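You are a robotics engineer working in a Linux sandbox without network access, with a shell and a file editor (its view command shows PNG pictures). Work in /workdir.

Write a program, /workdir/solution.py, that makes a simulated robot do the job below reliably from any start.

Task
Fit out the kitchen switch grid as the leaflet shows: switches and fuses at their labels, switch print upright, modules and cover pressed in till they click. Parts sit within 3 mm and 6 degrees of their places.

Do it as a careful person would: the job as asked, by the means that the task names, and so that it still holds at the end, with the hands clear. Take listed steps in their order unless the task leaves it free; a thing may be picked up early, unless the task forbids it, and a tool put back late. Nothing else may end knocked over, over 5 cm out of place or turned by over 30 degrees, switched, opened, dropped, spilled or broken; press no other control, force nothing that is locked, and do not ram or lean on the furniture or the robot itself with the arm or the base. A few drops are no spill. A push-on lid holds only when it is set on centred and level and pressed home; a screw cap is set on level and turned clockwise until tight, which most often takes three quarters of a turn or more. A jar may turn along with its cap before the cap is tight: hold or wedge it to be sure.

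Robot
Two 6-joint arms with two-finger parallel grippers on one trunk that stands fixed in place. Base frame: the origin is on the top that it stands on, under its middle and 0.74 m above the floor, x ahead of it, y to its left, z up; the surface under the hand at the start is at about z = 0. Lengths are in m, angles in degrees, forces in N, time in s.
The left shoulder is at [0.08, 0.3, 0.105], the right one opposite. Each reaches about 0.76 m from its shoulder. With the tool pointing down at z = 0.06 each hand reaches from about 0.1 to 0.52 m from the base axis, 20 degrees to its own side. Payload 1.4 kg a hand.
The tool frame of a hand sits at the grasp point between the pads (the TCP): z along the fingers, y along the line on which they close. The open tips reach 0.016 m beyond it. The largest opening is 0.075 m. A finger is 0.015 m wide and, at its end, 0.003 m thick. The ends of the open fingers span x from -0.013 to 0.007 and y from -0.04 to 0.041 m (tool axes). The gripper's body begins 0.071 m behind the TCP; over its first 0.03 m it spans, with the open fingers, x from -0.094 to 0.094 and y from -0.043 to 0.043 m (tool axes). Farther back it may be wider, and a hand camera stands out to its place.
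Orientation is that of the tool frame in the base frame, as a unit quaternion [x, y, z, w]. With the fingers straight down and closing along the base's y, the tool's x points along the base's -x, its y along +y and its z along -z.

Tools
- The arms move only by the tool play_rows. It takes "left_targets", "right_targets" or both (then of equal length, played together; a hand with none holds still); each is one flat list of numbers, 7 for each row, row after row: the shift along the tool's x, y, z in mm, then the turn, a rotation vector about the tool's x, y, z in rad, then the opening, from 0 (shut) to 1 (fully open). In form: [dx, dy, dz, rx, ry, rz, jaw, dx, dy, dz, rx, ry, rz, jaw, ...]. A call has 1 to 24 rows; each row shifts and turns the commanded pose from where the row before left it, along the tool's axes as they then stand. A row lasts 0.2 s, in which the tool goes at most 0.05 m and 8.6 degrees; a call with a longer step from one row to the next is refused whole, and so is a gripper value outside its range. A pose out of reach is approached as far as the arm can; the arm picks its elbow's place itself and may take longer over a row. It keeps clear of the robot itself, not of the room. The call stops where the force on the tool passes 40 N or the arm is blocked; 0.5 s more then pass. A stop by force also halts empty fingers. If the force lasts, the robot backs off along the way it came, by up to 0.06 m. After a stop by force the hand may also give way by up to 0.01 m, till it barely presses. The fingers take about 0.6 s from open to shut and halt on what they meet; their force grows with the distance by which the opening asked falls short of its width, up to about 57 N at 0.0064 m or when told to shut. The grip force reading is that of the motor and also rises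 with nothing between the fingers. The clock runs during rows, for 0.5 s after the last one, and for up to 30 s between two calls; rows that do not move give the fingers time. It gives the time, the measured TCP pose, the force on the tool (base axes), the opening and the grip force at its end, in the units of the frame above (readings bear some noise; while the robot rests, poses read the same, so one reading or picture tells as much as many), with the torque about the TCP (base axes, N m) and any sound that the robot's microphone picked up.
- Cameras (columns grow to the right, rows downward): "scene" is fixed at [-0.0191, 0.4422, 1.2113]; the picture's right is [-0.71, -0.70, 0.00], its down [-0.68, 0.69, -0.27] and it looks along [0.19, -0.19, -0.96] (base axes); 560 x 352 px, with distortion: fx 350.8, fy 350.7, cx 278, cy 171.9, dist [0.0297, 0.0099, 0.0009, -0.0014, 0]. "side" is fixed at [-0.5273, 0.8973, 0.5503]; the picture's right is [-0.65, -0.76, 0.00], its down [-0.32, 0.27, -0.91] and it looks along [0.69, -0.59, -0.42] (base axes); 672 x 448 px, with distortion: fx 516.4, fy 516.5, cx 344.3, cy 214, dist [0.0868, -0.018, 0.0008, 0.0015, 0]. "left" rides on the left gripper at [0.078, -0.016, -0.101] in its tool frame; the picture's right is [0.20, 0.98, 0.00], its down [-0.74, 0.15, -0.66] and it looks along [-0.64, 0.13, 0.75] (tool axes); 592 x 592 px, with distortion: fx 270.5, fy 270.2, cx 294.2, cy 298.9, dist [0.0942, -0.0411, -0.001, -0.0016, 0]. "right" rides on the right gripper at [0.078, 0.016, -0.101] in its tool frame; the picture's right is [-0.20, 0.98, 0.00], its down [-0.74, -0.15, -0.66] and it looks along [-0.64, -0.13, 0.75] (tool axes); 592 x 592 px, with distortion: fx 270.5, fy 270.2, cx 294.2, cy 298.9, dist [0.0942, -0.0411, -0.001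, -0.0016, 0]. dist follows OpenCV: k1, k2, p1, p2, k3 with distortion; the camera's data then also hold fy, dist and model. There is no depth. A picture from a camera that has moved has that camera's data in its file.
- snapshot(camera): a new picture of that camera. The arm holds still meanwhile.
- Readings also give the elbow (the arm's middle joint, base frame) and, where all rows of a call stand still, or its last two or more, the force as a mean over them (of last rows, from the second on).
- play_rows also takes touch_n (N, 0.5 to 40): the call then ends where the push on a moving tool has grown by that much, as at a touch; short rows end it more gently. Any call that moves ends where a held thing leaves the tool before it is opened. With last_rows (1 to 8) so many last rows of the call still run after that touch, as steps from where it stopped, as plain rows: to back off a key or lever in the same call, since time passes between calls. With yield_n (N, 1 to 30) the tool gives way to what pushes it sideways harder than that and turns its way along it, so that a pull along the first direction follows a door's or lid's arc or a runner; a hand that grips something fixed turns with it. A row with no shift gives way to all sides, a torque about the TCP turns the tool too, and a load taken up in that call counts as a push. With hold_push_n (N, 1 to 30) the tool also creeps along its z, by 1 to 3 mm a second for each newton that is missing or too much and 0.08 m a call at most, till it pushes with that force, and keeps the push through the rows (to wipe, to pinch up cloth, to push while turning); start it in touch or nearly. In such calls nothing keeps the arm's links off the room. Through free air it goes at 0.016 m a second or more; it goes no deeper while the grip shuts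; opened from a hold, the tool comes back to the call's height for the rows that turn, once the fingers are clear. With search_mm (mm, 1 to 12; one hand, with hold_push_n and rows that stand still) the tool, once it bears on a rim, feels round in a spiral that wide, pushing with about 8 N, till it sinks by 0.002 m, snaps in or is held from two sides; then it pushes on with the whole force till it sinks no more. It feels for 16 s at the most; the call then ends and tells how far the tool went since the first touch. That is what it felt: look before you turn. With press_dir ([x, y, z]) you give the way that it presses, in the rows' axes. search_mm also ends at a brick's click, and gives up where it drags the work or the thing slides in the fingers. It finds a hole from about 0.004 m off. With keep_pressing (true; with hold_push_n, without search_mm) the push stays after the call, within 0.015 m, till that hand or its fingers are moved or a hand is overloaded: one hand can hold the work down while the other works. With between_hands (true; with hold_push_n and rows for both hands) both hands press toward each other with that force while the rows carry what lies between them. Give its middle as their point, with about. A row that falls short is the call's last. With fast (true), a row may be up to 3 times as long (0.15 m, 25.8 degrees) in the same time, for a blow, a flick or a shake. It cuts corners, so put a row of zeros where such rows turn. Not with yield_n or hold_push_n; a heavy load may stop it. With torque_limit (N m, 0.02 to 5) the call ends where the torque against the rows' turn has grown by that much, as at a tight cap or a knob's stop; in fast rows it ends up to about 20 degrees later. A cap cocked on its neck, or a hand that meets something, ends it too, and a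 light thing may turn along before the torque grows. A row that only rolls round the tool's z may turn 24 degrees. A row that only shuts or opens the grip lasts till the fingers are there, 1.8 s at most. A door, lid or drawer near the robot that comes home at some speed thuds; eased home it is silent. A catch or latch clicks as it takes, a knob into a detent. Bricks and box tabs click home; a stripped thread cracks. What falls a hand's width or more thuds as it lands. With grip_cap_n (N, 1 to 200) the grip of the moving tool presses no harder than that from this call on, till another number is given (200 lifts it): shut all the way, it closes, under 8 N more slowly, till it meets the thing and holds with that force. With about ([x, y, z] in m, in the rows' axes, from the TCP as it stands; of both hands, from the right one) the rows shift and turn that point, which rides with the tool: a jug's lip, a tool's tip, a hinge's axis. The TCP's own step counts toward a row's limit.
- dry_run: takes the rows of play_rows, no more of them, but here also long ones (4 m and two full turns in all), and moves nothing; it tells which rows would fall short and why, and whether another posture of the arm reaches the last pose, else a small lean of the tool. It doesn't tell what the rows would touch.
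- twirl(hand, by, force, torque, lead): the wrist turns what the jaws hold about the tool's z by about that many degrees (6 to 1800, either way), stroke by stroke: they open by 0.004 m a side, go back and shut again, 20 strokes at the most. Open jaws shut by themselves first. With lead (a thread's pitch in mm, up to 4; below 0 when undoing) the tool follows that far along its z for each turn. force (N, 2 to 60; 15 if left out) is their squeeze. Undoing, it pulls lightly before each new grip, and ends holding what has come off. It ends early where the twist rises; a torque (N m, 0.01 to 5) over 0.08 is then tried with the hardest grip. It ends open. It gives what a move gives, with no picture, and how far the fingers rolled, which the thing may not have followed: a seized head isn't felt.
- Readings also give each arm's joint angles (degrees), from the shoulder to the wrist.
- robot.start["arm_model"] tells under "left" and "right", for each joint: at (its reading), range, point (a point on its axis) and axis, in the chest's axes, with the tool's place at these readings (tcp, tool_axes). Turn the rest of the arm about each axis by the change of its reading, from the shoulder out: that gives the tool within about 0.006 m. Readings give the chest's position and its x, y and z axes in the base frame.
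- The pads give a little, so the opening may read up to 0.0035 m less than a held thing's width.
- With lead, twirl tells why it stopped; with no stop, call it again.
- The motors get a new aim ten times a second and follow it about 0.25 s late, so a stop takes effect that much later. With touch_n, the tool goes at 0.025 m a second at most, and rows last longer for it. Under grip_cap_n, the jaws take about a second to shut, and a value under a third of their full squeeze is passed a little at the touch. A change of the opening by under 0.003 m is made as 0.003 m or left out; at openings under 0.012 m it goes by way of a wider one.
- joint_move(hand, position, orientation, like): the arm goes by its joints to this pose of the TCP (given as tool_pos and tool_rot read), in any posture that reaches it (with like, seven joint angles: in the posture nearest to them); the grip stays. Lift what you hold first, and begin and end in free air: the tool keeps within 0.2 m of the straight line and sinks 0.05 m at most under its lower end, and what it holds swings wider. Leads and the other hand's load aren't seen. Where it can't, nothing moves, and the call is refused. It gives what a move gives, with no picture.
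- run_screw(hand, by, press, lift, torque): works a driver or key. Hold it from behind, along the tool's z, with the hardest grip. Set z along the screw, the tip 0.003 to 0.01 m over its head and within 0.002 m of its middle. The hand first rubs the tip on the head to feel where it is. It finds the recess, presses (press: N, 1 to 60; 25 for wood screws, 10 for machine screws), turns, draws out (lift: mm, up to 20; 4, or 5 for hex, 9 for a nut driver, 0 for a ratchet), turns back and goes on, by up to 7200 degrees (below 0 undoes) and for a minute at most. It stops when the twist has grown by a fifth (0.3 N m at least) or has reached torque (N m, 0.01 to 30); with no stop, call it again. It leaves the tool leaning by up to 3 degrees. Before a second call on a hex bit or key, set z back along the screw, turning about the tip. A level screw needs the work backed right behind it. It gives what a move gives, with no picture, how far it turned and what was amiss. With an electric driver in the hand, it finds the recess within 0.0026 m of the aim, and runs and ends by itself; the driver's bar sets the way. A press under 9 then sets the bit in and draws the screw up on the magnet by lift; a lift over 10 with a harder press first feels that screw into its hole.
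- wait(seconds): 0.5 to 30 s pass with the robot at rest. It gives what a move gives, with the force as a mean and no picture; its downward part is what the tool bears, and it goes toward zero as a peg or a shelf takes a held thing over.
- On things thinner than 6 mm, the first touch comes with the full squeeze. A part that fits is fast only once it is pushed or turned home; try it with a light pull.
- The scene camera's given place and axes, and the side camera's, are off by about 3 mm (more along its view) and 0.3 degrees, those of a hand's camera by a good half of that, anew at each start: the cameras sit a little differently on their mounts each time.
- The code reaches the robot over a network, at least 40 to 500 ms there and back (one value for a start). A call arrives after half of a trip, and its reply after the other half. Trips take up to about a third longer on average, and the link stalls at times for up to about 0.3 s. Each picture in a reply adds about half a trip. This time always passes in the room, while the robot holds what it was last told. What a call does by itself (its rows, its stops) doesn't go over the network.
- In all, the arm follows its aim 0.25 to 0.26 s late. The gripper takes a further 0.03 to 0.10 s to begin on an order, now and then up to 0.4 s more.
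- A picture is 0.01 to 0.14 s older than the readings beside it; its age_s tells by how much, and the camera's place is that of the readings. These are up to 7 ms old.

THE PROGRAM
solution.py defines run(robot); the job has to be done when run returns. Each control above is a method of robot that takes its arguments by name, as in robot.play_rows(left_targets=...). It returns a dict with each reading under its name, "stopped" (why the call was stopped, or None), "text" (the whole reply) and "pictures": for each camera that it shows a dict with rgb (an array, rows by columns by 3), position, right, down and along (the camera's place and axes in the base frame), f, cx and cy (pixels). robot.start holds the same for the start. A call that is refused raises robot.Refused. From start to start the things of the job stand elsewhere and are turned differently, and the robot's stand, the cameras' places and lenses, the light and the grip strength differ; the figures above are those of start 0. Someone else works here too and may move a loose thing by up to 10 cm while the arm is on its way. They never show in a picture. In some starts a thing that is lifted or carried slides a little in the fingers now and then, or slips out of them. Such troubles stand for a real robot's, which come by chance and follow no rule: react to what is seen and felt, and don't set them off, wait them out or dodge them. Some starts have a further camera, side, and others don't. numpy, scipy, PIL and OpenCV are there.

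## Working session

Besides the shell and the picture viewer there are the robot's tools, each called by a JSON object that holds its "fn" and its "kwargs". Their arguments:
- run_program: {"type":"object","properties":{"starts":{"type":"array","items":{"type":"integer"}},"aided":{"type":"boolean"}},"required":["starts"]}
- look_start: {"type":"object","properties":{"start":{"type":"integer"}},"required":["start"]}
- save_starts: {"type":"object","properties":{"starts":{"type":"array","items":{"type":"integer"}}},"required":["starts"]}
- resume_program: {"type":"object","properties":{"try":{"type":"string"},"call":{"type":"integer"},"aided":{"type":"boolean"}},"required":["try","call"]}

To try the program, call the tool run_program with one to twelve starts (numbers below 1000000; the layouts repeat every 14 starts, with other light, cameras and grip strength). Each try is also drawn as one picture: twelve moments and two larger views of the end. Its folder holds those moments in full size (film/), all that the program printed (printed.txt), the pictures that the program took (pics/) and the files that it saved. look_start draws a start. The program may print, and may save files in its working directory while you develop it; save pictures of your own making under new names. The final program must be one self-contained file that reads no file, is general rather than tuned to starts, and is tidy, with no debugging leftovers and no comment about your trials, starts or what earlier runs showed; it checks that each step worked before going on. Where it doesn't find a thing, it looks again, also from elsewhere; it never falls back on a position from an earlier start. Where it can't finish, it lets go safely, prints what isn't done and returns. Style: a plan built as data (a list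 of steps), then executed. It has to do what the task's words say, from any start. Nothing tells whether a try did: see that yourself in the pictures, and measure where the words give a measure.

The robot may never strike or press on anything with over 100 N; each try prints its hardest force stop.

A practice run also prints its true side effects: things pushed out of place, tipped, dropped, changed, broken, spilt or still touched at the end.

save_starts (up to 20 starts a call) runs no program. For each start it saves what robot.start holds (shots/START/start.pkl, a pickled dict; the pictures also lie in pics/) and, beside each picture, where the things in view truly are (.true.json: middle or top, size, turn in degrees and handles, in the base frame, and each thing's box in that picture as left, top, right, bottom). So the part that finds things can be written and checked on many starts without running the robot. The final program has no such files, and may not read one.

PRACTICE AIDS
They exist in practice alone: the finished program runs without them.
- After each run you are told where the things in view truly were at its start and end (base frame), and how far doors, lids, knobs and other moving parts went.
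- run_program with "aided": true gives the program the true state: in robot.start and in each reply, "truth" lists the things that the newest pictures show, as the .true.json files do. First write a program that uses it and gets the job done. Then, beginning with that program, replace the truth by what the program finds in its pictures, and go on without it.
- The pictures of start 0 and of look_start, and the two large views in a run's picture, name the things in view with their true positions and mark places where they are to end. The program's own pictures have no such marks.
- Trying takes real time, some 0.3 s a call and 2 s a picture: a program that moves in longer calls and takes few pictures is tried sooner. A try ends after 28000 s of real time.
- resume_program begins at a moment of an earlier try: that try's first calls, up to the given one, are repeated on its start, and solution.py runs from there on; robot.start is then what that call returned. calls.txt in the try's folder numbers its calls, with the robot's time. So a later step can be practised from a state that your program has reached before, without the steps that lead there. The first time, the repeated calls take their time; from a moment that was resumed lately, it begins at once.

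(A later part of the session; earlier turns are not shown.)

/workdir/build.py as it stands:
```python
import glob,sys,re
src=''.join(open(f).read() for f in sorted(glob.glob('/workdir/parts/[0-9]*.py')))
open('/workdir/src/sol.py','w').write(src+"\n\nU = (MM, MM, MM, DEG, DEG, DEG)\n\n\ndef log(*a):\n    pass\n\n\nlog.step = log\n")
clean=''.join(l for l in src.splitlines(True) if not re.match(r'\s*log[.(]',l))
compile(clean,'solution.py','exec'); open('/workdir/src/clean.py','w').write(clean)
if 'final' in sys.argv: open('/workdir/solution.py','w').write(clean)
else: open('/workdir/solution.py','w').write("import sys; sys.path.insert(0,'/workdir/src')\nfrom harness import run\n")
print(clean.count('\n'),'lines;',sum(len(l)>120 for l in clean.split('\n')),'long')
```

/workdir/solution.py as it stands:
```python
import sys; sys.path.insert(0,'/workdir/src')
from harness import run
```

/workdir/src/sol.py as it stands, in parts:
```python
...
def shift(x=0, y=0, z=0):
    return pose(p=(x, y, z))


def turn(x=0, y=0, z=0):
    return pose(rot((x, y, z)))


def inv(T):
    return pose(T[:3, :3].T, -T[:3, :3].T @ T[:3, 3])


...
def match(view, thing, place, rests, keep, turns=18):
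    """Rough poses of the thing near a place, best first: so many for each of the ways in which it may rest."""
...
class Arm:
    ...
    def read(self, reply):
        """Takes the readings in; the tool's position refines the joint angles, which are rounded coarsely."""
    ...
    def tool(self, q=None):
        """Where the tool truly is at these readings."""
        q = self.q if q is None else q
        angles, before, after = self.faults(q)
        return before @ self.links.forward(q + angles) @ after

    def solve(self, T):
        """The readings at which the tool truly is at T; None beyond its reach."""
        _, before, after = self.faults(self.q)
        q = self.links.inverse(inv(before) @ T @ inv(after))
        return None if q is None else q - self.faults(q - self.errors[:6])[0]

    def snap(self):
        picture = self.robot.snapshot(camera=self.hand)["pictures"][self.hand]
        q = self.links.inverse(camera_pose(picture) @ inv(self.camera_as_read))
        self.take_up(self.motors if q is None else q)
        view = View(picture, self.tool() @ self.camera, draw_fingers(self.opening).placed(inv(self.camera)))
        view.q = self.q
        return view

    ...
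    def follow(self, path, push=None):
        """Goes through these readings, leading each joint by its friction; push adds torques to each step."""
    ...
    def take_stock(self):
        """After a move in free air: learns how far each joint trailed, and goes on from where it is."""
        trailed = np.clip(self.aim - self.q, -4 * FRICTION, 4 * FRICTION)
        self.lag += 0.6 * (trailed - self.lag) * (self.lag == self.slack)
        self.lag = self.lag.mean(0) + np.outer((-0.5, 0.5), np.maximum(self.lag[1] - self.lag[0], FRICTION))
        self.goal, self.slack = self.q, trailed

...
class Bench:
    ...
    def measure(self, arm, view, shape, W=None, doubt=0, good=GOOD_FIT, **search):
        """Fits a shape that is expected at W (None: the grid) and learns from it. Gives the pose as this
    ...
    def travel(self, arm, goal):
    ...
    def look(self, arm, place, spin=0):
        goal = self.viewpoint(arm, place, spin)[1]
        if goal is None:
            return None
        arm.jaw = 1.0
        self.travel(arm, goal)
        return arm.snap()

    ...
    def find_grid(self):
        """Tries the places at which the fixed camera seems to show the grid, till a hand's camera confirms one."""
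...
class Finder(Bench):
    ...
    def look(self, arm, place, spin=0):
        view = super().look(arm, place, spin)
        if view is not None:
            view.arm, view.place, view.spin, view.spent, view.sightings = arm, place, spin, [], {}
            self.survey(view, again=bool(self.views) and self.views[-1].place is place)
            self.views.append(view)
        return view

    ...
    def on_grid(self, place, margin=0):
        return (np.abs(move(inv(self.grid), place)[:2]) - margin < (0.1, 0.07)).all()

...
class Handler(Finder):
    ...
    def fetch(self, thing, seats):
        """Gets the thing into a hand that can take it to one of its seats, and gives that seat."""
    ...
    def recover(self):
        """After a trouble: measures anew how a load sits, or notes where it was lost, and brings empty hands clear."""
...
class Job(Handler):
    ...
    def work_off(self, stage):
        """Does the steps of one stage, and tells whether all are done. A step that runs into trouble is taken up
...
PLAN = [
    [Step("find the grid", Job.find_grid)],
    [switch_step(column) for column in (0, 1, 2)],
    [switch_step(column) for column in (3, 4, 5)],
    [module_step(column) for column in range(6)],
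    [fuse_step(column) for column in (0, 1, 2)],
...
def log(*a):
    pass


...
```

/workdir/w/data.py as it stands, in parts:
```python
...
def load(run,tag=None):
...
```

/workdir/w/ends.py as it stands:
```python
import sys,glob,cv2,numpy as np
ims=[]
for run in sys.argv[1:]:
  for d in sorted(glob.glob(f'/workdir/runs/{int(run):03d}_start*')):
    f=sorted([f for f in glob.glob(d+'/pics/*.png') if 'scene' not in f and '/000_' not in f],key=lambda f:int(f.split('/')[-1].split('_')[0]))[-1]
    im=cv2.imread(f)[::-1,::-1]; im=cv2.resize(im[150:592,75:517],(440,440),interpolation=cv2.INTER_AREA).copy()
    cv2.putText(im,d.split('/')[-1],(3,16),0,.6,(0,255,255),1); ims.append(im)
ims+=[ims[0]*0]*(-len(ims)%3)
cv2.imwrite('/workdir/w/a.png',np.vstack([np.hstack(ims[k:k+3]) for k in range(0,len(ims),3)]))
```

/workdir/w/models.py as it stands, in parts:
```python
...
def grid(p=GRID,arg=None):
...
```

```bash
cd /workdir && cat > w/leaf.py <<'E'
job.find_grid()
arm=job.main
gy=job.grid[1,3]
for y in (0.13,0.0,-0.13):
  for z,x in ((0.30,0.47),(0.19,0.44)):
    T=shift(x,gy+y,z)@turn(y=-85*DEG)@DOWN
    q=arm.solve(T)
    if q is None: log('no',y,z); continue
    q[0]=q[0]
    try:
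        arm.follow([q,q]); arm.take_stock(); arm.snap()
    except Trouble as e: log(e)
E
echo '{"script":"/workdir/w/leaf.py"}' > cfg.json; python - <<'E'
import cv2
im=cv2.imread('/workdir/start0/pics/000_side.png'); print(im.shape)
E
```

```text
(448, 672, 3)
```

View /workdir/start0/pics/000_side.png

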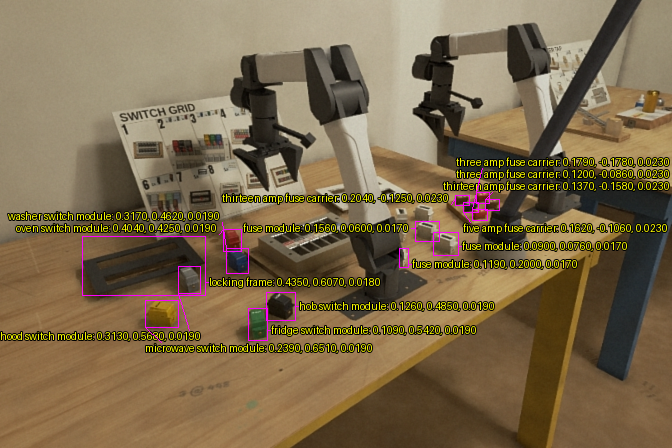

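```bash
cd /workdir && cat > w/leaf.py <<'E'
job.find_grid()
arm=job.main
gy=job.grid[1,3]
job.travel(arm,arm.solve(shift(0.4,gy,0.2)@turn(y=-20*DEG)@DOWN))
for y,x,z,p in ((0.1,0.55,0.27,55),(0,0.55,0.27,55),(-0.12,0.55,0.27,55),(-0.12,0.52,0.17,50),(0,0.52,0.17,50),(0.1,0.52,0.17,50),(0,0.42,0.2,30)):
    q=arm.solve(shift(x,gy+y,z)@turn(y=-p*DEG)@DOWN)
    if q is None: log('no',y,z); continue
    try:
        arm.follow([q,q]); arm.take_stock(); arm.snap()
    except Trouble as e: log(e)
E
```

```text
(no output)
```

{"fn": "run_program", "kwargs": {"starts": [0]}}

```text
start 0: the program ran to its end; ended at 66 s after 31 calls; force stops 0; side effects: none; picture: runs/039_start0/film.png
truly, at the start (base frame, m): thirteen amp fuse carrier middle [0.137, -0.158, 0.023], turned 155.0 degrees; three amp fuse carrier middle [0.12, -0.086, 0.023], turned 155.0 degrees; three amp fuse carrier middle [0.179, -0.178, 0.023], turned 155.0 degrees; thirteen amp fuse carrier middle [0.204, -0.125, 0.023], turned 155.0 degrees; five amp fuse carrier middle [0.162, -0.106, 0.023], turned 155.0 degrees; thirteen amp fuse carrier middle [0.096, -0.139, 0.023], turned 155.0 degrees; locking frame middle [0.435, 0.607, 0.018], turned -96.0 degrees; oven switch module middle [0.404, 0.425, 0.019], turned -103.0 degrees; hob switch module middle [0.126, 0.485, 0.019], turned -70.0 degrees; hood switch module middle [0.313, 0.568, 0.019], turned -93.0 degrees; microwave switch module middle [0.239, 0.651, 0.019], turned -51.0 degrees; fridge switch module middle [0.109, 0.542, 0.019], turned -113.0 degrees; washer switch module middle [0.317, 0.462, 0.019], turned -87.0 degrees; fuse module middle [0.119, 0.2, 0.017], turned -62.0 degrees; fuse module middle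 [0.156, 0.06, 0.017], turned -78.0 degrees; fuse module middle [0.09, 0.076, 0.017], turned -81.0 degrees
truly, at the end (base frame, m): thirteen amp fuse carrier middle [0.137, -0.158, 0.023], turned 155.0 degrees; three amp fuse carrier middle [0.12, -0.086, 0.023], turned 155.0 degrees; three amp fuse carrier middle [0.179, -0.178, 0.023], turned 155.0 degrees; thirteen amp fuse carrier middle [0.204, -0.125, 0.023], turned 155.0 degrees; five amp fuse carrier middle [0.162, -0.106, 0.023], turned 155.0 degrees; thirteen amp fuse carrier middle [0.096, -0.139, 0.023], turned 155.0 degrees; locking frame middle [0.435, 0.607, 0.018], turned -96.0 degrees; oven switch module middle [0.404, 0.425, 0.019], turned -103.0 degrees; hob switch module middle [0.126, 0.485, 0.019], turned -70.0 degrees; hood switch module middle [0.313, 0.568, 0.019], turned -93.0 degrees; microwave switch module middle [0.239, 0.651, 0.019], turned -51.0 degrees; fridge switch module middle [0.109, 0.542, 0.019], turned -113.0 degrees; washer switch module middle [0.317, 0.462, 0.019], turned -87.0 degrees; fuse module middle [0.119, 0.2, 0.017], turned -62.0 degrees; fuse module middle [0.156, 0.06, 0.017], turned -78.0 degrees; fuse module middle [0.09, 0.076, 0.017], turned -81.0 degrees
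```

```bash
cd /workdir && echo '{}' > cfg.json && python - <<'E'
import cv2,glob,numpy as np
fs=sorted(glob.glob('runs/039_start0/pics/*left.png'))[-7:]; print(fs)
ims=[cv2.resize(cv2.imread(f)[::-1,::-1],(500,500),interpolation=cv2.INTER_AREA) for f in fs[-6:]]
cv2.imwrite('w/a.png',np.vstack([np.hstack(ims[:3]),np.hstack(ims[3:])]))
E
```

```text
['runs/039_start0/pics/026_left.png', 'runs/039_start0/pics/028_left.png', 'runs/039_start0/pics/031_left.png', 'runs/039_start0/pics/033_left.png', 'runs/039_start0/pics/035_left.png', 'runs/039_start0/pics/038_left.png', 'runs/039_start0/pics/040_left.png']
```

View /workdir/w/a.png

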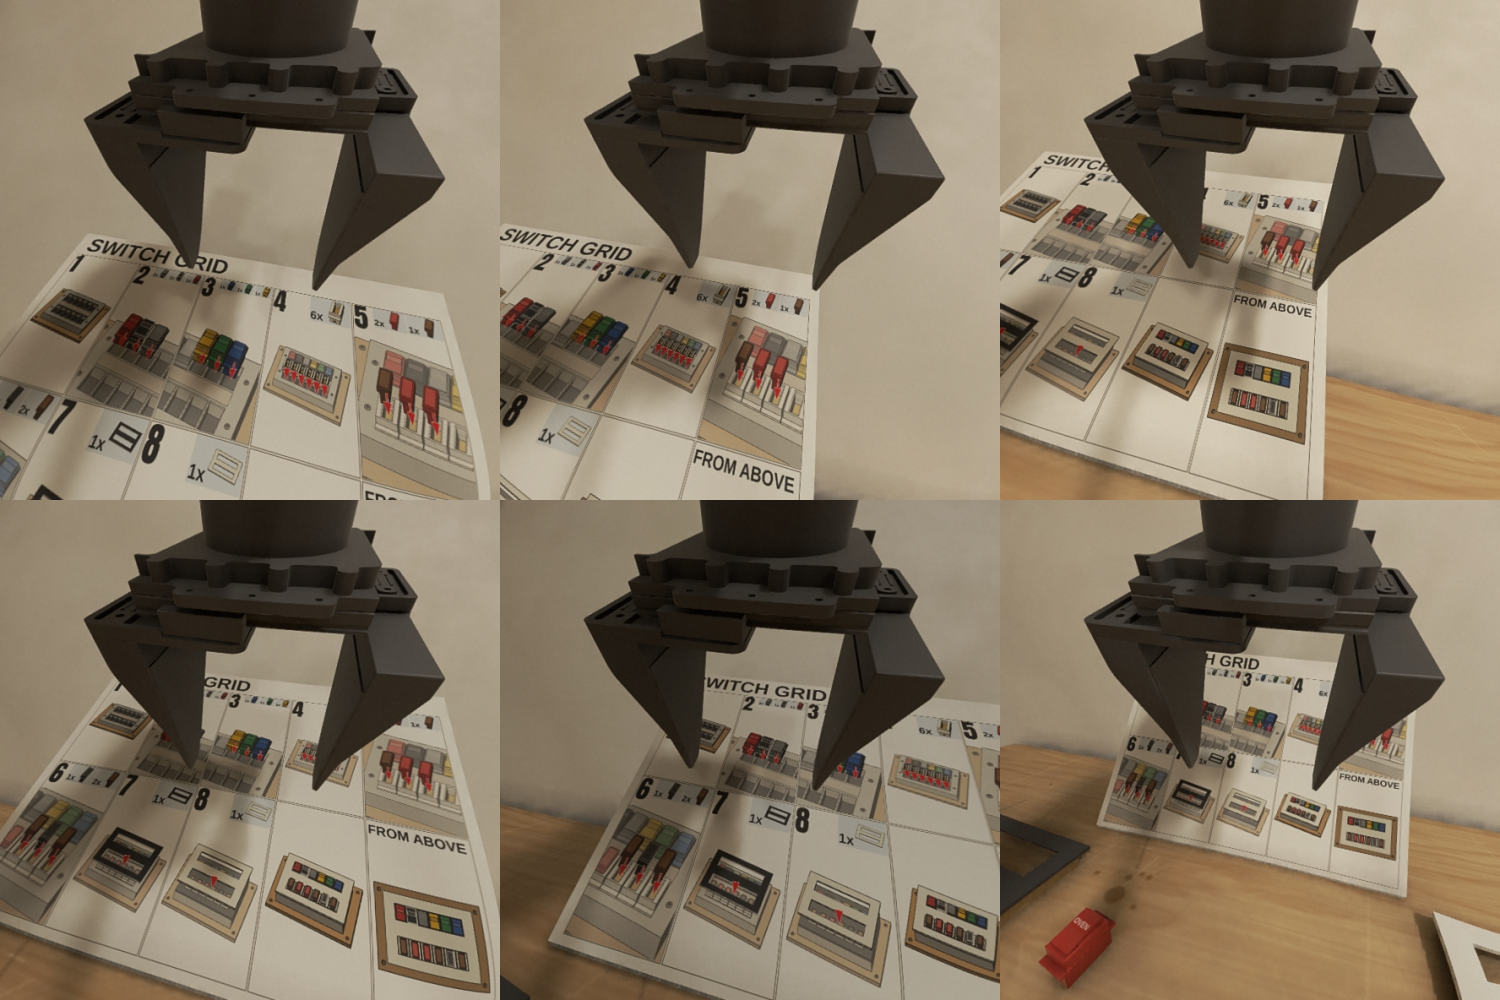

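{"fn": "run_program", "kwargs": {"starts": [136,137,138,139,140,141]}}

```text
start 136: the program ran to its end; ended at 1324 s after 747 calls; force stops 0; side effects: none; picture: runs/040_start136/film.png
truly, at the start (base frame, m): thirteen amp fuse carrier middle [0.157, -0.147, 0.023], turned -161.0 degrees; three amp fuse carrier middle [0.095, -0.106, 0.023], turned -161.0 degrees; three amp fuse carrier middle [0.2, -0.132, 0.023], turned -161.0 degrees; thirteen amp fuse carrier middle [0.182, -0.077, 0.023], turned -161.0 degrees; five amp fuse carrier middle [0.138, -0.092, 0.023], turned -161.0 degrees; thirteen amp fuse carrier middle [0.113, -0.161, 0.023], turned -161.0 degrees; locking frame middle [0.428, 0.62, 0.018], turned -86.0 degrees; oven switch module middle [0.302, 0.539, 0.019], turned -74.0 degrees; hob switch module middle [0.114, 0.487, 0.019], turned -128.0 degrees; hood switch module middle [0.306, 0.656, 0.019], turned -100.0 degrees; microwave switch module middle [0.1, 0.57, 0.019], turned -114.0 degrees; fridge switch module middle [0.18, 0.543, 0.019], turned -75.0 degrees; washer switch module middle [0.399, 0.442, 0.019], turned -121.0 degrees; fuse module middle [0.197, 0.123, 0.017], turned -113.0 degrees; fuse module middle [0.114, 0.134, 0.017], turned -77.0 degrees; fuse module middle [0.093, 0.068, 0.017], turned -61.0 degrees
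truly, at the end (base frame, m): thirteen amp fuse carrier middle [0.231, 0.235, 0.053], turned 90.0 degrees; three amp fuse carrier middle [0.231, 0.313, 0.053], turned -90.0 degrees; three amp fuse carrier middle [0.231, 0.339, 0.053], turned 91.0 degrees; thirteen amp fuse carrier middle [0.231, 0.365, 0.053], turned 90.0 degrees; five amp fuse carrier middle [0.231, 0.261, 0.053], turned 90.0 degrees; thirteen amp fuse carrier middle [0.231, 0.287, 0.053], turned 90.0 degrees; locking frame middle [0.265, 0.3, 0.049], turned -90.0 degrees; oven switch module middle [0.299, 0.365, 0.043], turned -90.0 degrees; hob switch module middle [0.299, 0.339, 0.043], turned -90.0 degrees; hood switch module middle [0.299, 0.313, 0.043], turned -90.0 degrees; microwave switch module middle [0.299, 0.287, 0.043], turned -90.0 degrees; fridge switch module middle [0.299, 0.261, 0.043], turned -90.0 degrees; washer switch module middle [0.299, 0.235, 0.043], turned -90.0 degrees; fuse module middle [0.231, 0.235, 0.041], turned -90.0 degrees; fuse module middle [0.231, 0.365, 0.041], turned -90.0 degrees; fuse module middle [0.231, 0.339, 0.041], turned -90.0 degrees
The grid is fitted out.

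start 137: the program ran to its end; ended at 1571 s after 939 calls; force stops 0; side effects: none; picture: runs/040_start137/film.png
truly, at the start (base frame, m): thirteen amp fuse carrier middle [0.172, -0.169, 0.023], turned -177.0 degrees; three amp fuse carrier middle [0.123, -0.114, 0.023], turned -177.0 degrees; three amp fuse carrier middle [0.218, -0.167, 0.023], turned -177.0 degrees; thirteen amp fuse carrier middle [0.215, -0.109, 0.023], turned -177.0 degrees; five amp fuse carrier middle [0.169, -0.112, 0.023], turned -177.0 degrees; thirteen amp fuse carrier middle [0.127, -0.172, 0.023], turned -177.0 degrees; locking frame middle [0.419, 0.557, 0.018], turned -78.0 degrees; oven switch module middle [0.288, 0.545, 0.019], turned -89.0 degrees; hob switch module middle [0.12, 0.46, 0.019], turned -75.0 degrees; hood switch module middle [0.263, 0.65, 0.019], turned -89.0 degrees; microwave switch module middle [0.074, 0.525, 0.019], turned -116.0 degrees; fridge switch module middle [0.209, 0.477, 0.019], turned -63.0 degrees; washer switch module middle [0.282, 0.466, 0.019], turned -88.0 degrees; fuse module middle [0.089, 0.136, 0.017], turned -115.0 degrees; fuse module middle [0.125, 0.039, 0.017], turned -76.0 degrees; fuse module middle [0.188, -0.044, 0.017], turned -93.0 degrees
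truly, at the end (base frame, m): thirteen amp fuse carrier middle [0.231, 0.235, 0.053], turned -89.0 degrees; three amp fuse carrier middle [0.231, 0.313, 0.053], turned 90.0 degrees; three amp fuse carrier middle [0.231, 0.339, 0.053], turned -90.0 degrees; thirteen amp fuse carrier middle [0.231, 0.365, 0.053], turned 90.0 degrees; five amp fuse carrier middle [0.231, 0.261, 0.053], turned 90.0 degrees; thirteen amp fuse carrier middle [0.231, 0.287, 0.053], turned 89.0 degrees; locking frame middle [0.265, 0.3, 0.049], turned -90.0 degrees; oven switch module middle [0.299, 0.365, 0.044], turned -90.0 degrees; hob switch module middle [0.299, 0.339, 0.044], turned -90.0 degrees; hood switch module middle [0.299, 0.313, 0.044], turned -90.0 degrees; microwave switch module middle [0.299, 0.287, 0.043], turned -90.0 degrees; fridge switch module middle [0.299, 0.261, 0.043], turned -89.0 degrees; washer switch module middle [0.299, 0.235, 0.043], turned -90.0 degrees; fuse module middle [0.231, 0.313, 0.041], turned -90.0 degrees; fuse module middle [0.231, 0.235, 0.041], turned 90.0 degrees; fuse module middle [0.231, 0.261, 0.041], turned -90.0 degrees
Could not yet fit the hood switch: the hood switch is no longer where it was
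The grid is fitted out.

start 138: the program ran to its end; ended at 1394 s after 882 calls; force stops 0; side effects: none; picture: runs/040_start138/film.png
truly, at the start (base frame, m): thirteen amp fuse carrier middle [0.232, -0.156, 0.023], turned 176.0 degrees; three amp fuse carrier middle [0.19, -0.095, 0.023], turned 176.0 degrees; three amp fuse carrier middle [0.277, -0.16, 0.023], turned 176.0 degrees; thirteen amp fuse carrier middle [0.282, -0.102, 0.023], turned 176.0 degrees; five amp fuse carrier middle [0.236, -0.098, 0.023], turned 176.0 degrees; thirteen amp fuse carrier middle [0.186, -0.152, 0.023], turned 176.0 degrees; locking frame middle [0.476, 0.59, 0.018], turned -56.0 degrees; oven switch module middle [0.272, 0.554, 0.019], turned -59.0 degrees; hob switch module middle [0.172, 0.485, 0.019], turned -96.0 degrees; hood switch module middle [0.272, 0.631, 0.019], turned -84.0 degrees; microwave switch module middle [0.123, 0.54, 0.019], turned -97.0 degrees; fridge switch module middle [0.097, 0.434, 0.019], turned -114.0 degrees; washer switch module middle [0.246, 0.493, 0.019], turned -73.0 degrees; fuse module middle [0.127, 0.178, 0.017], turned -92.0 degrees; fuse module middle [0.138, 0.11, 0.017], turned -55.0 degrees; fuse module middle [0.124, 0.044, 0.017], turned -87.0 degrees
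truly, at the end (base frame, m): thirteen amp fuse carrier middle [0.231, 0.235, 0.053], turned -90.0 degrees; three amp fuse carrier middle [0.231, 0.313, 0.053], turned 91.0 degrees; three amp fuse carrier middle [0.231, 0.339, 0.053], turned -89.0 degrees; thirteen amp fuse carrier middle [0.231, 0.365, 0.053], turned -90.0 degrees; five amp fuse carrier middle [0.231, 0.261, 0.053], turned -90.0 degrees; thirteen amp fuse carrier middle [0.231, 0.287, 0.053], turned -90.0 degrees; locking frame middle [0.265, 0.3, 0.049], turned 90.0 degrees; oven switch module middle [0.299, 0.365, 0.043], turned -90.0 degrees; hob switch module middle [0.299, 0.339, 0.044], turned -90.0 degrees; hood switch module middle [0.299, 0.313, 0.043], turned -90.0 degrees; microwave switch module middle [0.299, 0.287, 0.043], turned -90.0 degrees; fridge switch module middle [0.299, 0.261, 0.043], turned -90.0 degrees; washer switch module middle [0.299, 0.235, 0.043], turned -90.0 degrees; fuse module middle [0.231, 0.365, 0.041], turned -90.0 degrees; fuse module middle [0.231, 0.339, 0.041], turned -90.0 degrees; fuse module middle [0.231, 0.313, 0.041], turned 90.0 degrees
The grid is fitted out.

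start 139: the program ran to its end; ended at 1309 s after 721 calls; force stops 0; side effects: none; picture: runs/040_start139/film.png
truly, at the start (base frame, m): thirteen amp fuse carrier middle [0.239, -0.152, 0.023], turned 176.0 degrees; three amp fuse carrier middle [0.197, -0.09, 0.023], turned 176.0 degrees; three amp fuse carrier middle [0.285, -0.155, 0.023], turned 176.0 degrees; thirteen amp fuse carrier middle [0.289, -0.097, 0.023], turned 176.0 degrees; five amp fuse carrier middle [0.243, -0.094, 0.023], turned 176.0 degrees; thirteen amp fuse carrier middle [0.193, -0.148, 0.023], turned 176.0 degrees; locking frame middle [0.434, 0.559, 0.018], turned -86.0 degrees; oven switch module middle [0.309, 0.548, 0.019], turned -69.0 degrees; hob switch module middle [0.108, 0.449, 0.019], turned -62.0 degrees; hood switch module middle [0.305, 0.644, 0.019], turned -81.0 degrees; microwave switch module middle [0.083, 0.499, 0.019], turned -88.0 degrees; fridge switch module middle [0.143, 0.573, 0.019], turned -57.0 degrees; washer switch module middle [0.23, 0.49, 0.019], turned -78.0 degrees; fuse module middle [0.11, 0.124, 0.017], turned -130.0 degrees; fuse module middle [0.153, 0.046, 0.017], turned -113.0 degrees; fuse module middle [0.196, -0.024, 0.017], turned -71.0 degrees
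truly, at the end (base frame, m): thirteen amp fuse carrier middle [0.231, 0.235, 0.053], turned -90.0 degrees; three amp fuse carrier middle [0.231, 0.313, 0.053], turned 91.0 degrees; three amp fuse carrier middle [0.231, 0.339, 0.053], turned -89.0 degrees; thirteen amp fuse carrier middle [0.231, 0.365, 0.053], turned -91.0 degrees; five amp fuse carrier middle [0.231, 0.261, 0.053], turned -89.0 degrees; thirteen amp fuse carrier middle [0.231, 0.287, 0.053], turned -89.0 degrees; locking frame middle [0.265, 0.3, 0.049], turned -90.0 degrees; oven switch module middle [0.299, 0.365, 0.043], turned -90.0 degrees; hob switch module middle [0.299, 0.339, 0.043], turned -90.0 degrees; hood switch module middle [0.299, 0.313, 0.043], turned -90.0 degrees; microwave switch module middle [0.299, 0.287, 0.043], turned -90.0 degrees; fridge switch module middle [0.299, 0.261, 0.044], turned -90.0 degrees; washer switch module middle [0.299, 0.235, 0.043], turned -90.0 degrees; fuse module middle [0.231, 0.235, 0.041], turned 91.0 degrees; fuse module middle [0.231, 0.287, 0.041], turned -90.0 degrees; fuse module middle [0.231, 0.313, 0.041], turned -90.0 degrees
The grid is fitted out.

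start 140: the program ran to its end; ended at 1343 s after 799 calls; force stops 0; side effects: none; picture: runs/040_start140/film.png
truly, at the start (base frame, m): thirteen amp fuse carrier middle [0.137, -0.158, 0.023], turned 155.0 degrees; three amp fuse carrier middle [0.12, -0.086, 0.023], turned 155.0 degrees; three amp fuse carrier middle [0.179, -0.178, 0.023], turned 155.0 degrees; thirteen amp fuse carrier middle [0.204, -0.125, 0.023], turned 155.0 degrees; five amp fuse carrier middle [0.162, -0.106, 0.023], turned 155.0 degrees; thirteen amp fuse carrier middle [0.096, -0.139, 0.023], turned 155.0 degrees; locking frame middle [0.435, 0.607, 0.018], turned -96.0 degrees; oven switch module middle [0.404, 0.425, 0.019], turned -103.0 degrees; hob switch module middle [0.126, 0.485, 0.019], turned -70.0 degrees; hood switch module middle [0.313, 0.568, 0.019], turned -93.0 degrees; microwave switch module middle [0.239, 0.651, 0.019], turned -51.0 degrees; fridge switch module middle [0.109, 0.542, 0.019], turned -113.0 degrees; washer switch module middle [0.317, 0.462, 0.019], turned -87.0 degrees; fuse module middle [0.119, 0.2, 0.017], turned -62.0 degrees; fuse module middle [0.156, 0.06, 0.017], turned -78.0 degrees; fuse module middle [0.09, 0.076, 0.017], turned -81.0 degrees
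truly, at the end (base frame, m): thirteen amp fuse carrier middle [0.231, 0.235, 0.054], turned 90.0 degrees; three amp fuse carrier middle [0.231, 0.313, 0.053], turned -90.0 degrees; three amp fuse carrier middle [0.231, 0.339, 0.053], turned -89.0 degrees; thirteen amp fuse carrier middle [0.231, 0.365, 0.053], turned -90.0 degrees; five amp fuse carrier middle [0.231, 0.261, 0.053], turned -89.0 degrees; thirteen amp fuse carrier middle [0.231, 0.287, 0.053], turned -90.0 degrees; locking frame middle [0.265, 0.3, 0.049], turned -90.0 degrees; oven switch module middle [0.299, 0.365, 0.044], turned -90.0 degrees; hob switch module middle [0.299, 0.339, 0.043], turned -90.0 degrees; hood switch module middle [0.299, 0.313, 0.044], turned -90.0 degrees; microwave switch module middle [0.299, 0.287, 0.044], turned -90.0 degrees; fridge switch module middle [0.299, 0.261, 0.044], turned -90.0 degrees; washer switch module middle [0.299, 0.235, 0.043], turned -90.0 degrees; fuse module middle [0.231, 0.235, 0.042], turned -89.0 degrees; fuse module middle [0.231, 0.339, 0.041], turned -90.0 degrees; fuse module middle [0.231, 0.313, 0.041], turned 90.0 degrees
The grid is fitted out.

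start 141: the program ran to its end; ended at 1145 s after 648 calls; force stops 0; side effects: none; picture: runs/040_start141/film.png
truly, at the start (base frame, m): thirteen amp fuse carrier middle [0.197, -0.149, 0.023], turned -151.0 degrees; three amp fuse carrier middle [0.128, -0.121, 0.023], turned -151.0 degrees; three amp fuse carrier middle [0.237, -0.127, 0.023], turned -151.0 degrees; thirteen amp fuse carrier middle [0.208, -0.076, 0.023], turned -151.0 degrees; five amp fuse carrier middle [0.168, -0.099, 0.023], turned -151.0 degrees; thirteen amp fuse carrier middle [0.156, -0.172, 0.023], turned -151.0 degrees; locking frame middle [0.418, 0.538, 0.018], turned -82.0 degrees; oven switch module middle [0.291, 0.548, 0.019], turned -98.0 degrees; hob switch module middle [0.192, 0.499, 0.019], turned -95.0 degrees; hood switch module middle [0.289, 0.644, 0.019], turned -93.0 degrees; microwave switch module middle [0.124, 0.524, 0.019], turned -111.0 degrees; fridge switch module middle [0.099, 0.464, 0.019], turned -94.0 degrees; washer switch module middle [0.258, 0.505, 0.019], turned -91.0 degrees; fuse module middle [0.112, 0.142, 0.017], turned -118.0 degrees; fuse module middle [0.155, 0.057, 0.017], turned -110.0 degrees; fuse module middle [0.217, 0.006, 0.017], turned -81.0 degrees
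truly, at the end (base frame, m): thirteen amp fuse carrier middle [0.231, 0.235, 0.053], turned 90.0 degrees; three amp fuse carrier middle [0.231, 0.313, 0.053], turned 90.0 degrees; three amp fuse carrier middle [0.231, 0.339, 0.053], turned 90.0 degrees; thirteen amp fuse carrier middle [0.231, 0.365, 0.053], turned -90.0 degrees; five amp fuse carrier middle [0.231, 0.261, 0.053], turned 90.0 degrees; thirteen amp fuse carrier middle [0.231, 0.287, 0.053], turned 90.0 degrees; locking frame middle [0.265, 0.3, 0.049], turned 90.0 degrees; oven switch module middle [0.299, 0.365, 0.044], turned -90.0 degrees; hob switch module middle [0.299, 0.339, 0.043], turned -90.0 degrees; hood switch module middle [0.299, 0.313, 0.044], turned -90.0 degrees; microwave switch module middle [0.299, 0.287, 0.044], turned -90.0 degrees; fridge switch module middle [0.299, 0.261, 0.043], turned -90.0 degrees; washer switch module middle [0.299, 0.235, 0.044], turned -90.0 degrees; fuse module middle [0.231, 0.365, 0.041], turned 90.0 degrees; fuse module middle [0.231, 0.339, 0.041], turned -90.0 degrees; fuse module middle [0.231, 0.313, 0.041], turned -90.0 degrees
The grid is fitted out.
```

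```bash
cd /workdir && for d in runs/040_*; do echo $d $(grep 'lies' $d/log.txt | tail -1) "|" $(grep 'press ' $d/log.txt | tail -1 | cut -c1-90); done; python w/ends.py 40; python - <<'E'
import re,glob,numpy as np
from collections import Counter
for d in sorted(glob.glob('/workdir/runs/0[34][058]_start1*')):
    try: L=open(d+'/log.txt').read()
    except: continue
    g=[float(x) for x in re.findall(r'measure grid \d+ ([\d.]+)',L)]
    p=[float(x) for x in re.findall(r'measure part \d+ ([\d.]+)',L)]
    ga=[float(x) for x in re.findall(r'gauge ([\d.]+)',L)]
    dr=[float(x) for x in re.findall(r'drift ([\d.]+)',L)]
    li=[float(x) for x in re.findall(r'lies ([\d.]+)',L)]
    pr=[float(x) for x in re.findall(r'press ([\d.]+) ',L)]
    low=[l for l in L.split('\n') if re.match(r'\[\d+\]     \[',l)]
    z=[float(re.findall(r'-?[\d.]+',l.split(']     [')[1])[2]) for l in low]
    print(d[-12:],'grid min %.2f p5 %.2f'%(min(g),np.percentile(g,5)),'part',sorted(p)[:3],'gauge',sorted(ga)[:2],'drift',sorted(dr)[-3:],'lies',sorted(li)[:2],'press',max(pr),'stuck',sum(a>14 for a in z),'relays',L.count('set down'))
E
```

```text
runs/040_start136 [746] lies 0.78 [-0.12 -0.14 0.11 0.36 -0.02 -0.33] | [743] press 30 [261.24 300.78 70. ] [-0.3 -0.1 28.2] 1
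runs/040_start137 [937] lies 0.78 [ 0.29 -0.27 -0.71 0.65 -0.29 -0.08] | [934] press 30 [249.4 303.54 66.98] [-0.8 2.4 26.2] 1
runs/040_start138 [880] lies 0.81 [ 0.12 -0.42 -0.38 0.7 -0.01 0.13] | [877] press 30 [263.66 298.02 68.19] [-0.5 1.2 26. ] 1
runs/040_start139 [720] lies 0.84 [-0.18 -0.05 -0.14 0.06 0.3 -0.41] | [717] press 20 [264.29 300.29 71.45] [ 1. 0.9 21.5] 1
runs/040_start140 [797] lies 0.83 [ 0.3 -0.13 -0.45 0.39 -0.13 -0.17] | [794] press 30 [264.55 297.27 68.68] [ 0.5 0.3 27.2] 1
runs/040_start141 [646] lies 0.84 [ 0.37 -0.08 -0.65 0.33 -0.19 0.07] | [643] press 25 [262.91 296.76 69.21] [ 0.1 0.8 23.4] 1
035_start116 grid min 0.40 p5 0.41 part [0.04, 0.26, 0.34] gauge [0.32, 0.34] drift [0.5657, 0.7211, 0.7211] lies [0.4, 0.5] press 25.0 stuck 2 relays 1
035_start117 grid min 0.45 p5 0.52 part [0.42, 0.42, 0.44] gauge [0.39, 0.4] drift [0.4472, 0.4472, 0.5657] lies [0.62, 0.63] press 35.0 stuck 0 relays 1
035_start118 grid min 0.41 p5 0.43 part [0.07, 0.27, 0.34] gauge [0.35, 0.35] drift [0.8944, 1.6125, 3.8833] lies [0.5, 0.55] press 30.0 stuck 0 relays 2
035_start119 grid min 0.45 p5 0.48 part [0.03, 0.41, 0.41] gauge [0.34, 0.41] drift [0.4472, 0.4472, 0.5657] lies [0.58, 0.59] press 30.0 stuck 0 relays 4
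035_start120 grid min 0.47 p5 0.48 part [0.38, 0.4, 0.4] gauge [0.4, 0.41] drift [0.6325, 0.6325, 0.6325] lies [0.59, 0.62] press 30.0 stuck 0 relays 2
035_start121 grid min 0.38 p5 0.42 part [0.35, 0.37, 0.37] gauge [0.36, 0.39] drift [0.4472, 0.5657, 3.9395] lies [0.52, 0.56] press 30.0 stuck 0 relays 5
038_start130 grid min 0.54 p5 0.56 part [0.36, 0.48, 0.49] gauge [0.46, 0.47] drift [0.7211, 0.7211, 0.7211] lies [0.61, 0.64] press 35.0 stuck 0 relays 1
038_start131 grid min 0.45 p5 0.47 part [0.06, 0.41, 0.42] gauge [0.41, 0.44] drift [0.2828, 0.4, 0.6] lies [0.61, 0.66] press 35.0 stuck 0 relays 1
038_start132 grid min 0.50 p5 0.51 part [0.37, 0.45, 0.46] gauge [0.41, 0.42] drift [0.4472, 0.5657, 0.5657] lies [0.57, 0.62] press 25.0 stuck 0 relays 1
038_start133 grid min 0.49 p5 0.51 part [0.47, 0.49, 0.5] gauge [0.39, 0.43] drift [0.4, 0.4, 0.5657] lies [0.64, 0.65] press 30.0 stuck 0 relays 2
038_start134 grid min 0.50 p5 0.52 part [0.42, 0.44, 0.48] gauge [0.43, 0.43] drift [0.6325, 0.7211, 0.8246] lies [0.61, 0.63] press 30.0 stuck 0 relays 2
038_start135 grid min 0.46 p5 0.49 part [0.06, 0.41, 0.41] gauge [0.38, 0.4] drift [0.4472, 0.4472, 0.4472] lies [0.55, 0.57] press 25.0 stuck 0 relays 5
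040_start136 grid min 0.45 p5 0.46 part [0.4, 0.44, 0.44] gauge [0.38, 0.39] drift [0.4472, 0.6325, 0.6325] lies [0.56, 0.57] press 30.0 stuck 0 relays 1
040_start137 grid min 0.47 p5 0.49 part [0.05, 0.43, 0.46] gauge [0.41, 0.44] drift [0.6325, 0.6325, 0.6325] lies [0.53, 0.57] press 30.0 stuck 0 relays 4
040_start138 grid min 0.51 p5 0.52 part [0.44, 0.48, 0.5] gauge [0.4, 0.44] drift [0.5657, 0.6325, 0.6325] lies [0.65, 0.66] press 30.0 stuck 0 relays 2
040_start139 grid min 0.49 p5 0.50 part [0.42, 0.47, 0.48] gauge [0.34, 0.41] drift [0.5657, 0.5657, 0.7211] lies [0.6, 0.64] press 30.0 stuck 0 relays 0
040_start140 grid min 0.47 p5 0.53 part [0.44, 0.45, 0.48] gauge [0.48, 0.48] drift [0.4, 0.4472, 0.5657] lies [0.68, 0.7] press 30.0 stuck 0 relays 3
040_start141 grid min 0.53 p5 0.54 part [0.47, 0.51, 0.52] gauge [0.47, 0.49] drift [0.2828, 0.4472, 0.4472] lies [0.63, 0.64] press 30.0 stuck 2 relays 0
```

View /workdir/w/a.png

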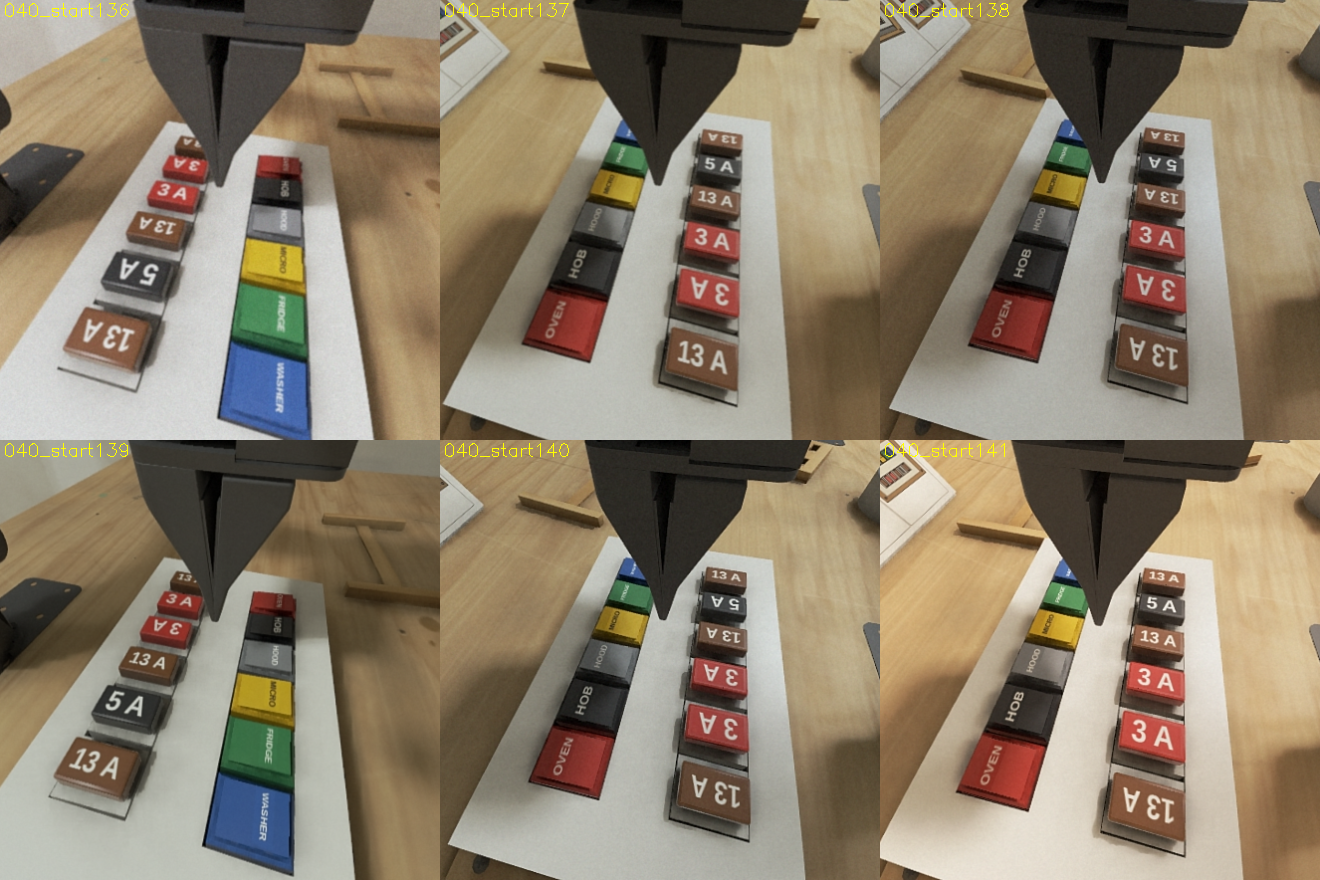

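```bash
cd /workdir && for s in 040_start141 035_start116; do echo $s; grep -E '^\[[0-9]+\]     \[|=== step|miss ' runs/$s/log.txt | awk '{print}' | python -c "
import sys,re
L=sys.stdin.read().split('\n')
for i,l in enumerate(L):
    if re.match(r'\[\d+\]     \[',l) and float(re.findall(r'-?[\d.]+',l.split(']     [')[1])[2])>14:
        print('\n'.join(L[i-4:i+9])); print(); break
"; done
```

```text
040_start141
[258]     [ 0.17  0.82 -0.36  0.37 -0.3   0.41] [-1.7 -1.2  3.3] 1
[260] === step 9 t 467.1 real 819 MB 277 fit the hood's fuse module
[273] miss [-0.18  1.32 17.37  0.31 -0.01  0.24]
[280] miss [-0.16 -0.1   0.2   0.16  0.04  0.09]
[281]     [-0.44 -0.09 18.52  0.27 -0.14  0.11] [-1.2 -1.9 12.8] 8
[281]     [-0.44 -0.09 18.52  0.27 -0.14  0.11] [-1.2 -1.9 12.8] 0
[283] miss [-1.85  1.42  4.21  0.52 -0.19  0.25]
[291] miss [ 0.2  -0.36  0.39  0.17  0.03 -0.23]
[292]     [-0.43  0.16 11.68 -0.12  0.28  0.09] [-1.5 -0.7  2.7] 8
[293]     [-0.54  0.53  6.77  0.13  0.29  0.3 ] [-1.4  0.6  7.7] 8
[299]     [-0.37  0.27  0.38  0.29  0.25  0.3 ] [-1.9  0.5  3.3] 1
[301] === step 10 t 527.8 real 935 MB 277 fit the microwave's fuse module
[315] miss [-0.61  0.4  17.42  0.5  -0.19 -0.14]

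035_start116
[613]     [ 0.59 -0.15 -0.07  0.06 -0.06  0.07] [0.1 1.2 1.7] 0
[616] === step 16 t 1132.6 real 1958 MB 403 fit the microwave's 13 A fuse carrier
[635] miss [-1.64 -2.42 16.4   0.29  0.45 -0.22]
[643] miss [ 0.02 -0.19  0.05 -0.04  0.16  0.05]
[644]     [-0.51  0.7  17.48  0.35  0.27  0.04] [-0.7 -3.2  9.9] 12
[644]     [-0.51  0.7  17.48  0.35  0.27  0.04] [-0.7 -3.2  9.9] 0
[646] miss [-0.57 -0.01  1.08 -0.17 -0.07  0.29]
[647]     [-0.35  1.13  9.93  0.47  0.11  0.11] [0.3 1.3 0. ] 12
[648]     [-0.23  0.87  1.06  0.19  0.03  0.11] [-0.5 -0.6  0.7] 12
[650]     [-0.41  0.22 -0.58  0.08  0.15  0.17] [-0.4  0.3  0.4] 0
[653] === step 17 t 1209.3 real 2098 MB 403 fit the fridge's 5 A fuse carrier
[670] miss [-1.51 -1.76 19.55  0.62  0.16  0.03]
[676] miss [-0.1  -0.03 -0.07  0.18 -0.06  0.07]
```

```bash
cd /workdir/w && cat > t20.py <<'E'
from lib import *
import re
for d in sorted(glob.glob('/workdir/runs/0[2-4]*')):
    try: txt=open(d+'/log.txt').read()
    except: continue
    for m in re.finditer(r'\[(\d+)\] STOPPED (.*left the tool.*)',txt):
        n=int(m.group(1))
        try: L=pickle.load(open(d+'/log.pkl','rb'))
        except Exception as e: print(d,'nolog'); continue
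        c=L['calls'][n-1-L.get('n0',0)]
        hand='left' if 'left hand' in m.group(2) else 'right'
        step=re.findall(r'=== step (\d+)',txt[:m.start()])[-1]
        g=re.findall(r'grid \[([^\]]+)\]',txt[:m.start()])[-1]
        g=np.array(g.split(),float)
        print(d[-12:],n,'step',step,m.group(2)[:18],np.array(c[2][hand+'_tool_pos'])*1000-g*(1,1,0))
E
python t20.py; grep -c . /dev/null; grep -h 'left the tool' /workdir/runs/*/printed.txt | wc -l
```

```text
/020_start20 64 step 2 stopped in row 4 ( [-142.81  102.42  126.  ]
/020_start26 268 step 8 stopped in row 6 ( [ -50.8  -232.19  129.5 ]
/027_start40 675 step 19 stopped in row 6 ( [ -55.25 -237.19  104.4 ]
/027_start41 197 step 6 stopped in row 8 ( [ 15.66 101.64 124.  ]
/028_start46 769 step 20 stopped in row 5 ( [ 164.05 -316.8   111.9 ]
/workdir/runs/028_start53 nolog
/034_start76 164 step 9 stopped in row 4 ( [ -45.41 -186.53   75.  ]
/034_start76 367 step 9 stopped in row 6 ( [ -61.59 -274.26  129.8 ]
035_start118 481 step 9 stopped in row 7 ( [  30.71 -231.62  126.6 ]
035_start119 193 step 6 stopped in row 6 ( [ 46.95 139.77 130.9 ]
037_start122 986 step 17 stopped in row 7 ( [-57.35 221.52 123.  ]
038_start130 758 step 20 stopped in row 13  [ 155.73 -197.53  124.7 ]
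038_start131 702 step 19 stopped in row 3 ( [148.58 293.33  59.1 ]
0
11
```

```bash
cd /workdir && cat > w/ongrid.py <<'E'
STEPS=[x for stage in PLAN for x in stage]
rng=np.random.default_rng(int(abs(robot.start['pictures']['scene']['position'][0])*1e5))
fit=[0,*sorted(rng.choice(range(1,7),3,replace=False)),*sorted(rng.choice(range(7,13),3,replace=False))]
fit+=[fit[-2]+6]
for k in fit: job.work_off([STEPS[k]])
drops=[rng.choice([k for k in range(a,a+6) if k not in fit]) for a in (1,7,13,13)]
if drops[3]==drops[2]: drops[3]=rng.choice([k for k in range(1,7) if k not in fit+drops])
log('fit',fit,'drops',drops)
for k in rng.permutation(drops):
    th,seats=STEPS[k].arguments; STATE['k']=k
    try:
        seat=job.fetch(th,seats); load=job.load; arm=load.arm
        STATE['armed']=int(rng.integers(0,30)),job
        job.travel(arm,arm.solve(shift(z=0.04)@job.grid@seat@inv(load.held)))
    except Trouble as e: log('TROUBLE',e)
    STATE['armed']=None
    job.recover()
    for spin in (0,80,-80):
        v=job.look(job.main,job.grid[:3,3],spin)
        if v is not None:
            job.measure(job.main,v,job.assembly); log('GRIDVIEW',k,v.n,spin)
    log('TRUTH',k,json.dumps([t for t in (REC.truth or {}).get('things',REC.truth) if job.on_grid(np.array(t['centre']),0.02)] if isinstance(REC.truth,dict) else REC.truth))
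    P(open(f'og{k:02d}_{REC.n}.pkl','wb')).dump((job,k,REC.n))
E
echo '{"script":"/workdir/w/ongrid.py","on_grid":1,"ck":0}' > cfg.json; python build.py
```

```text
2067 lines; 0 long
```

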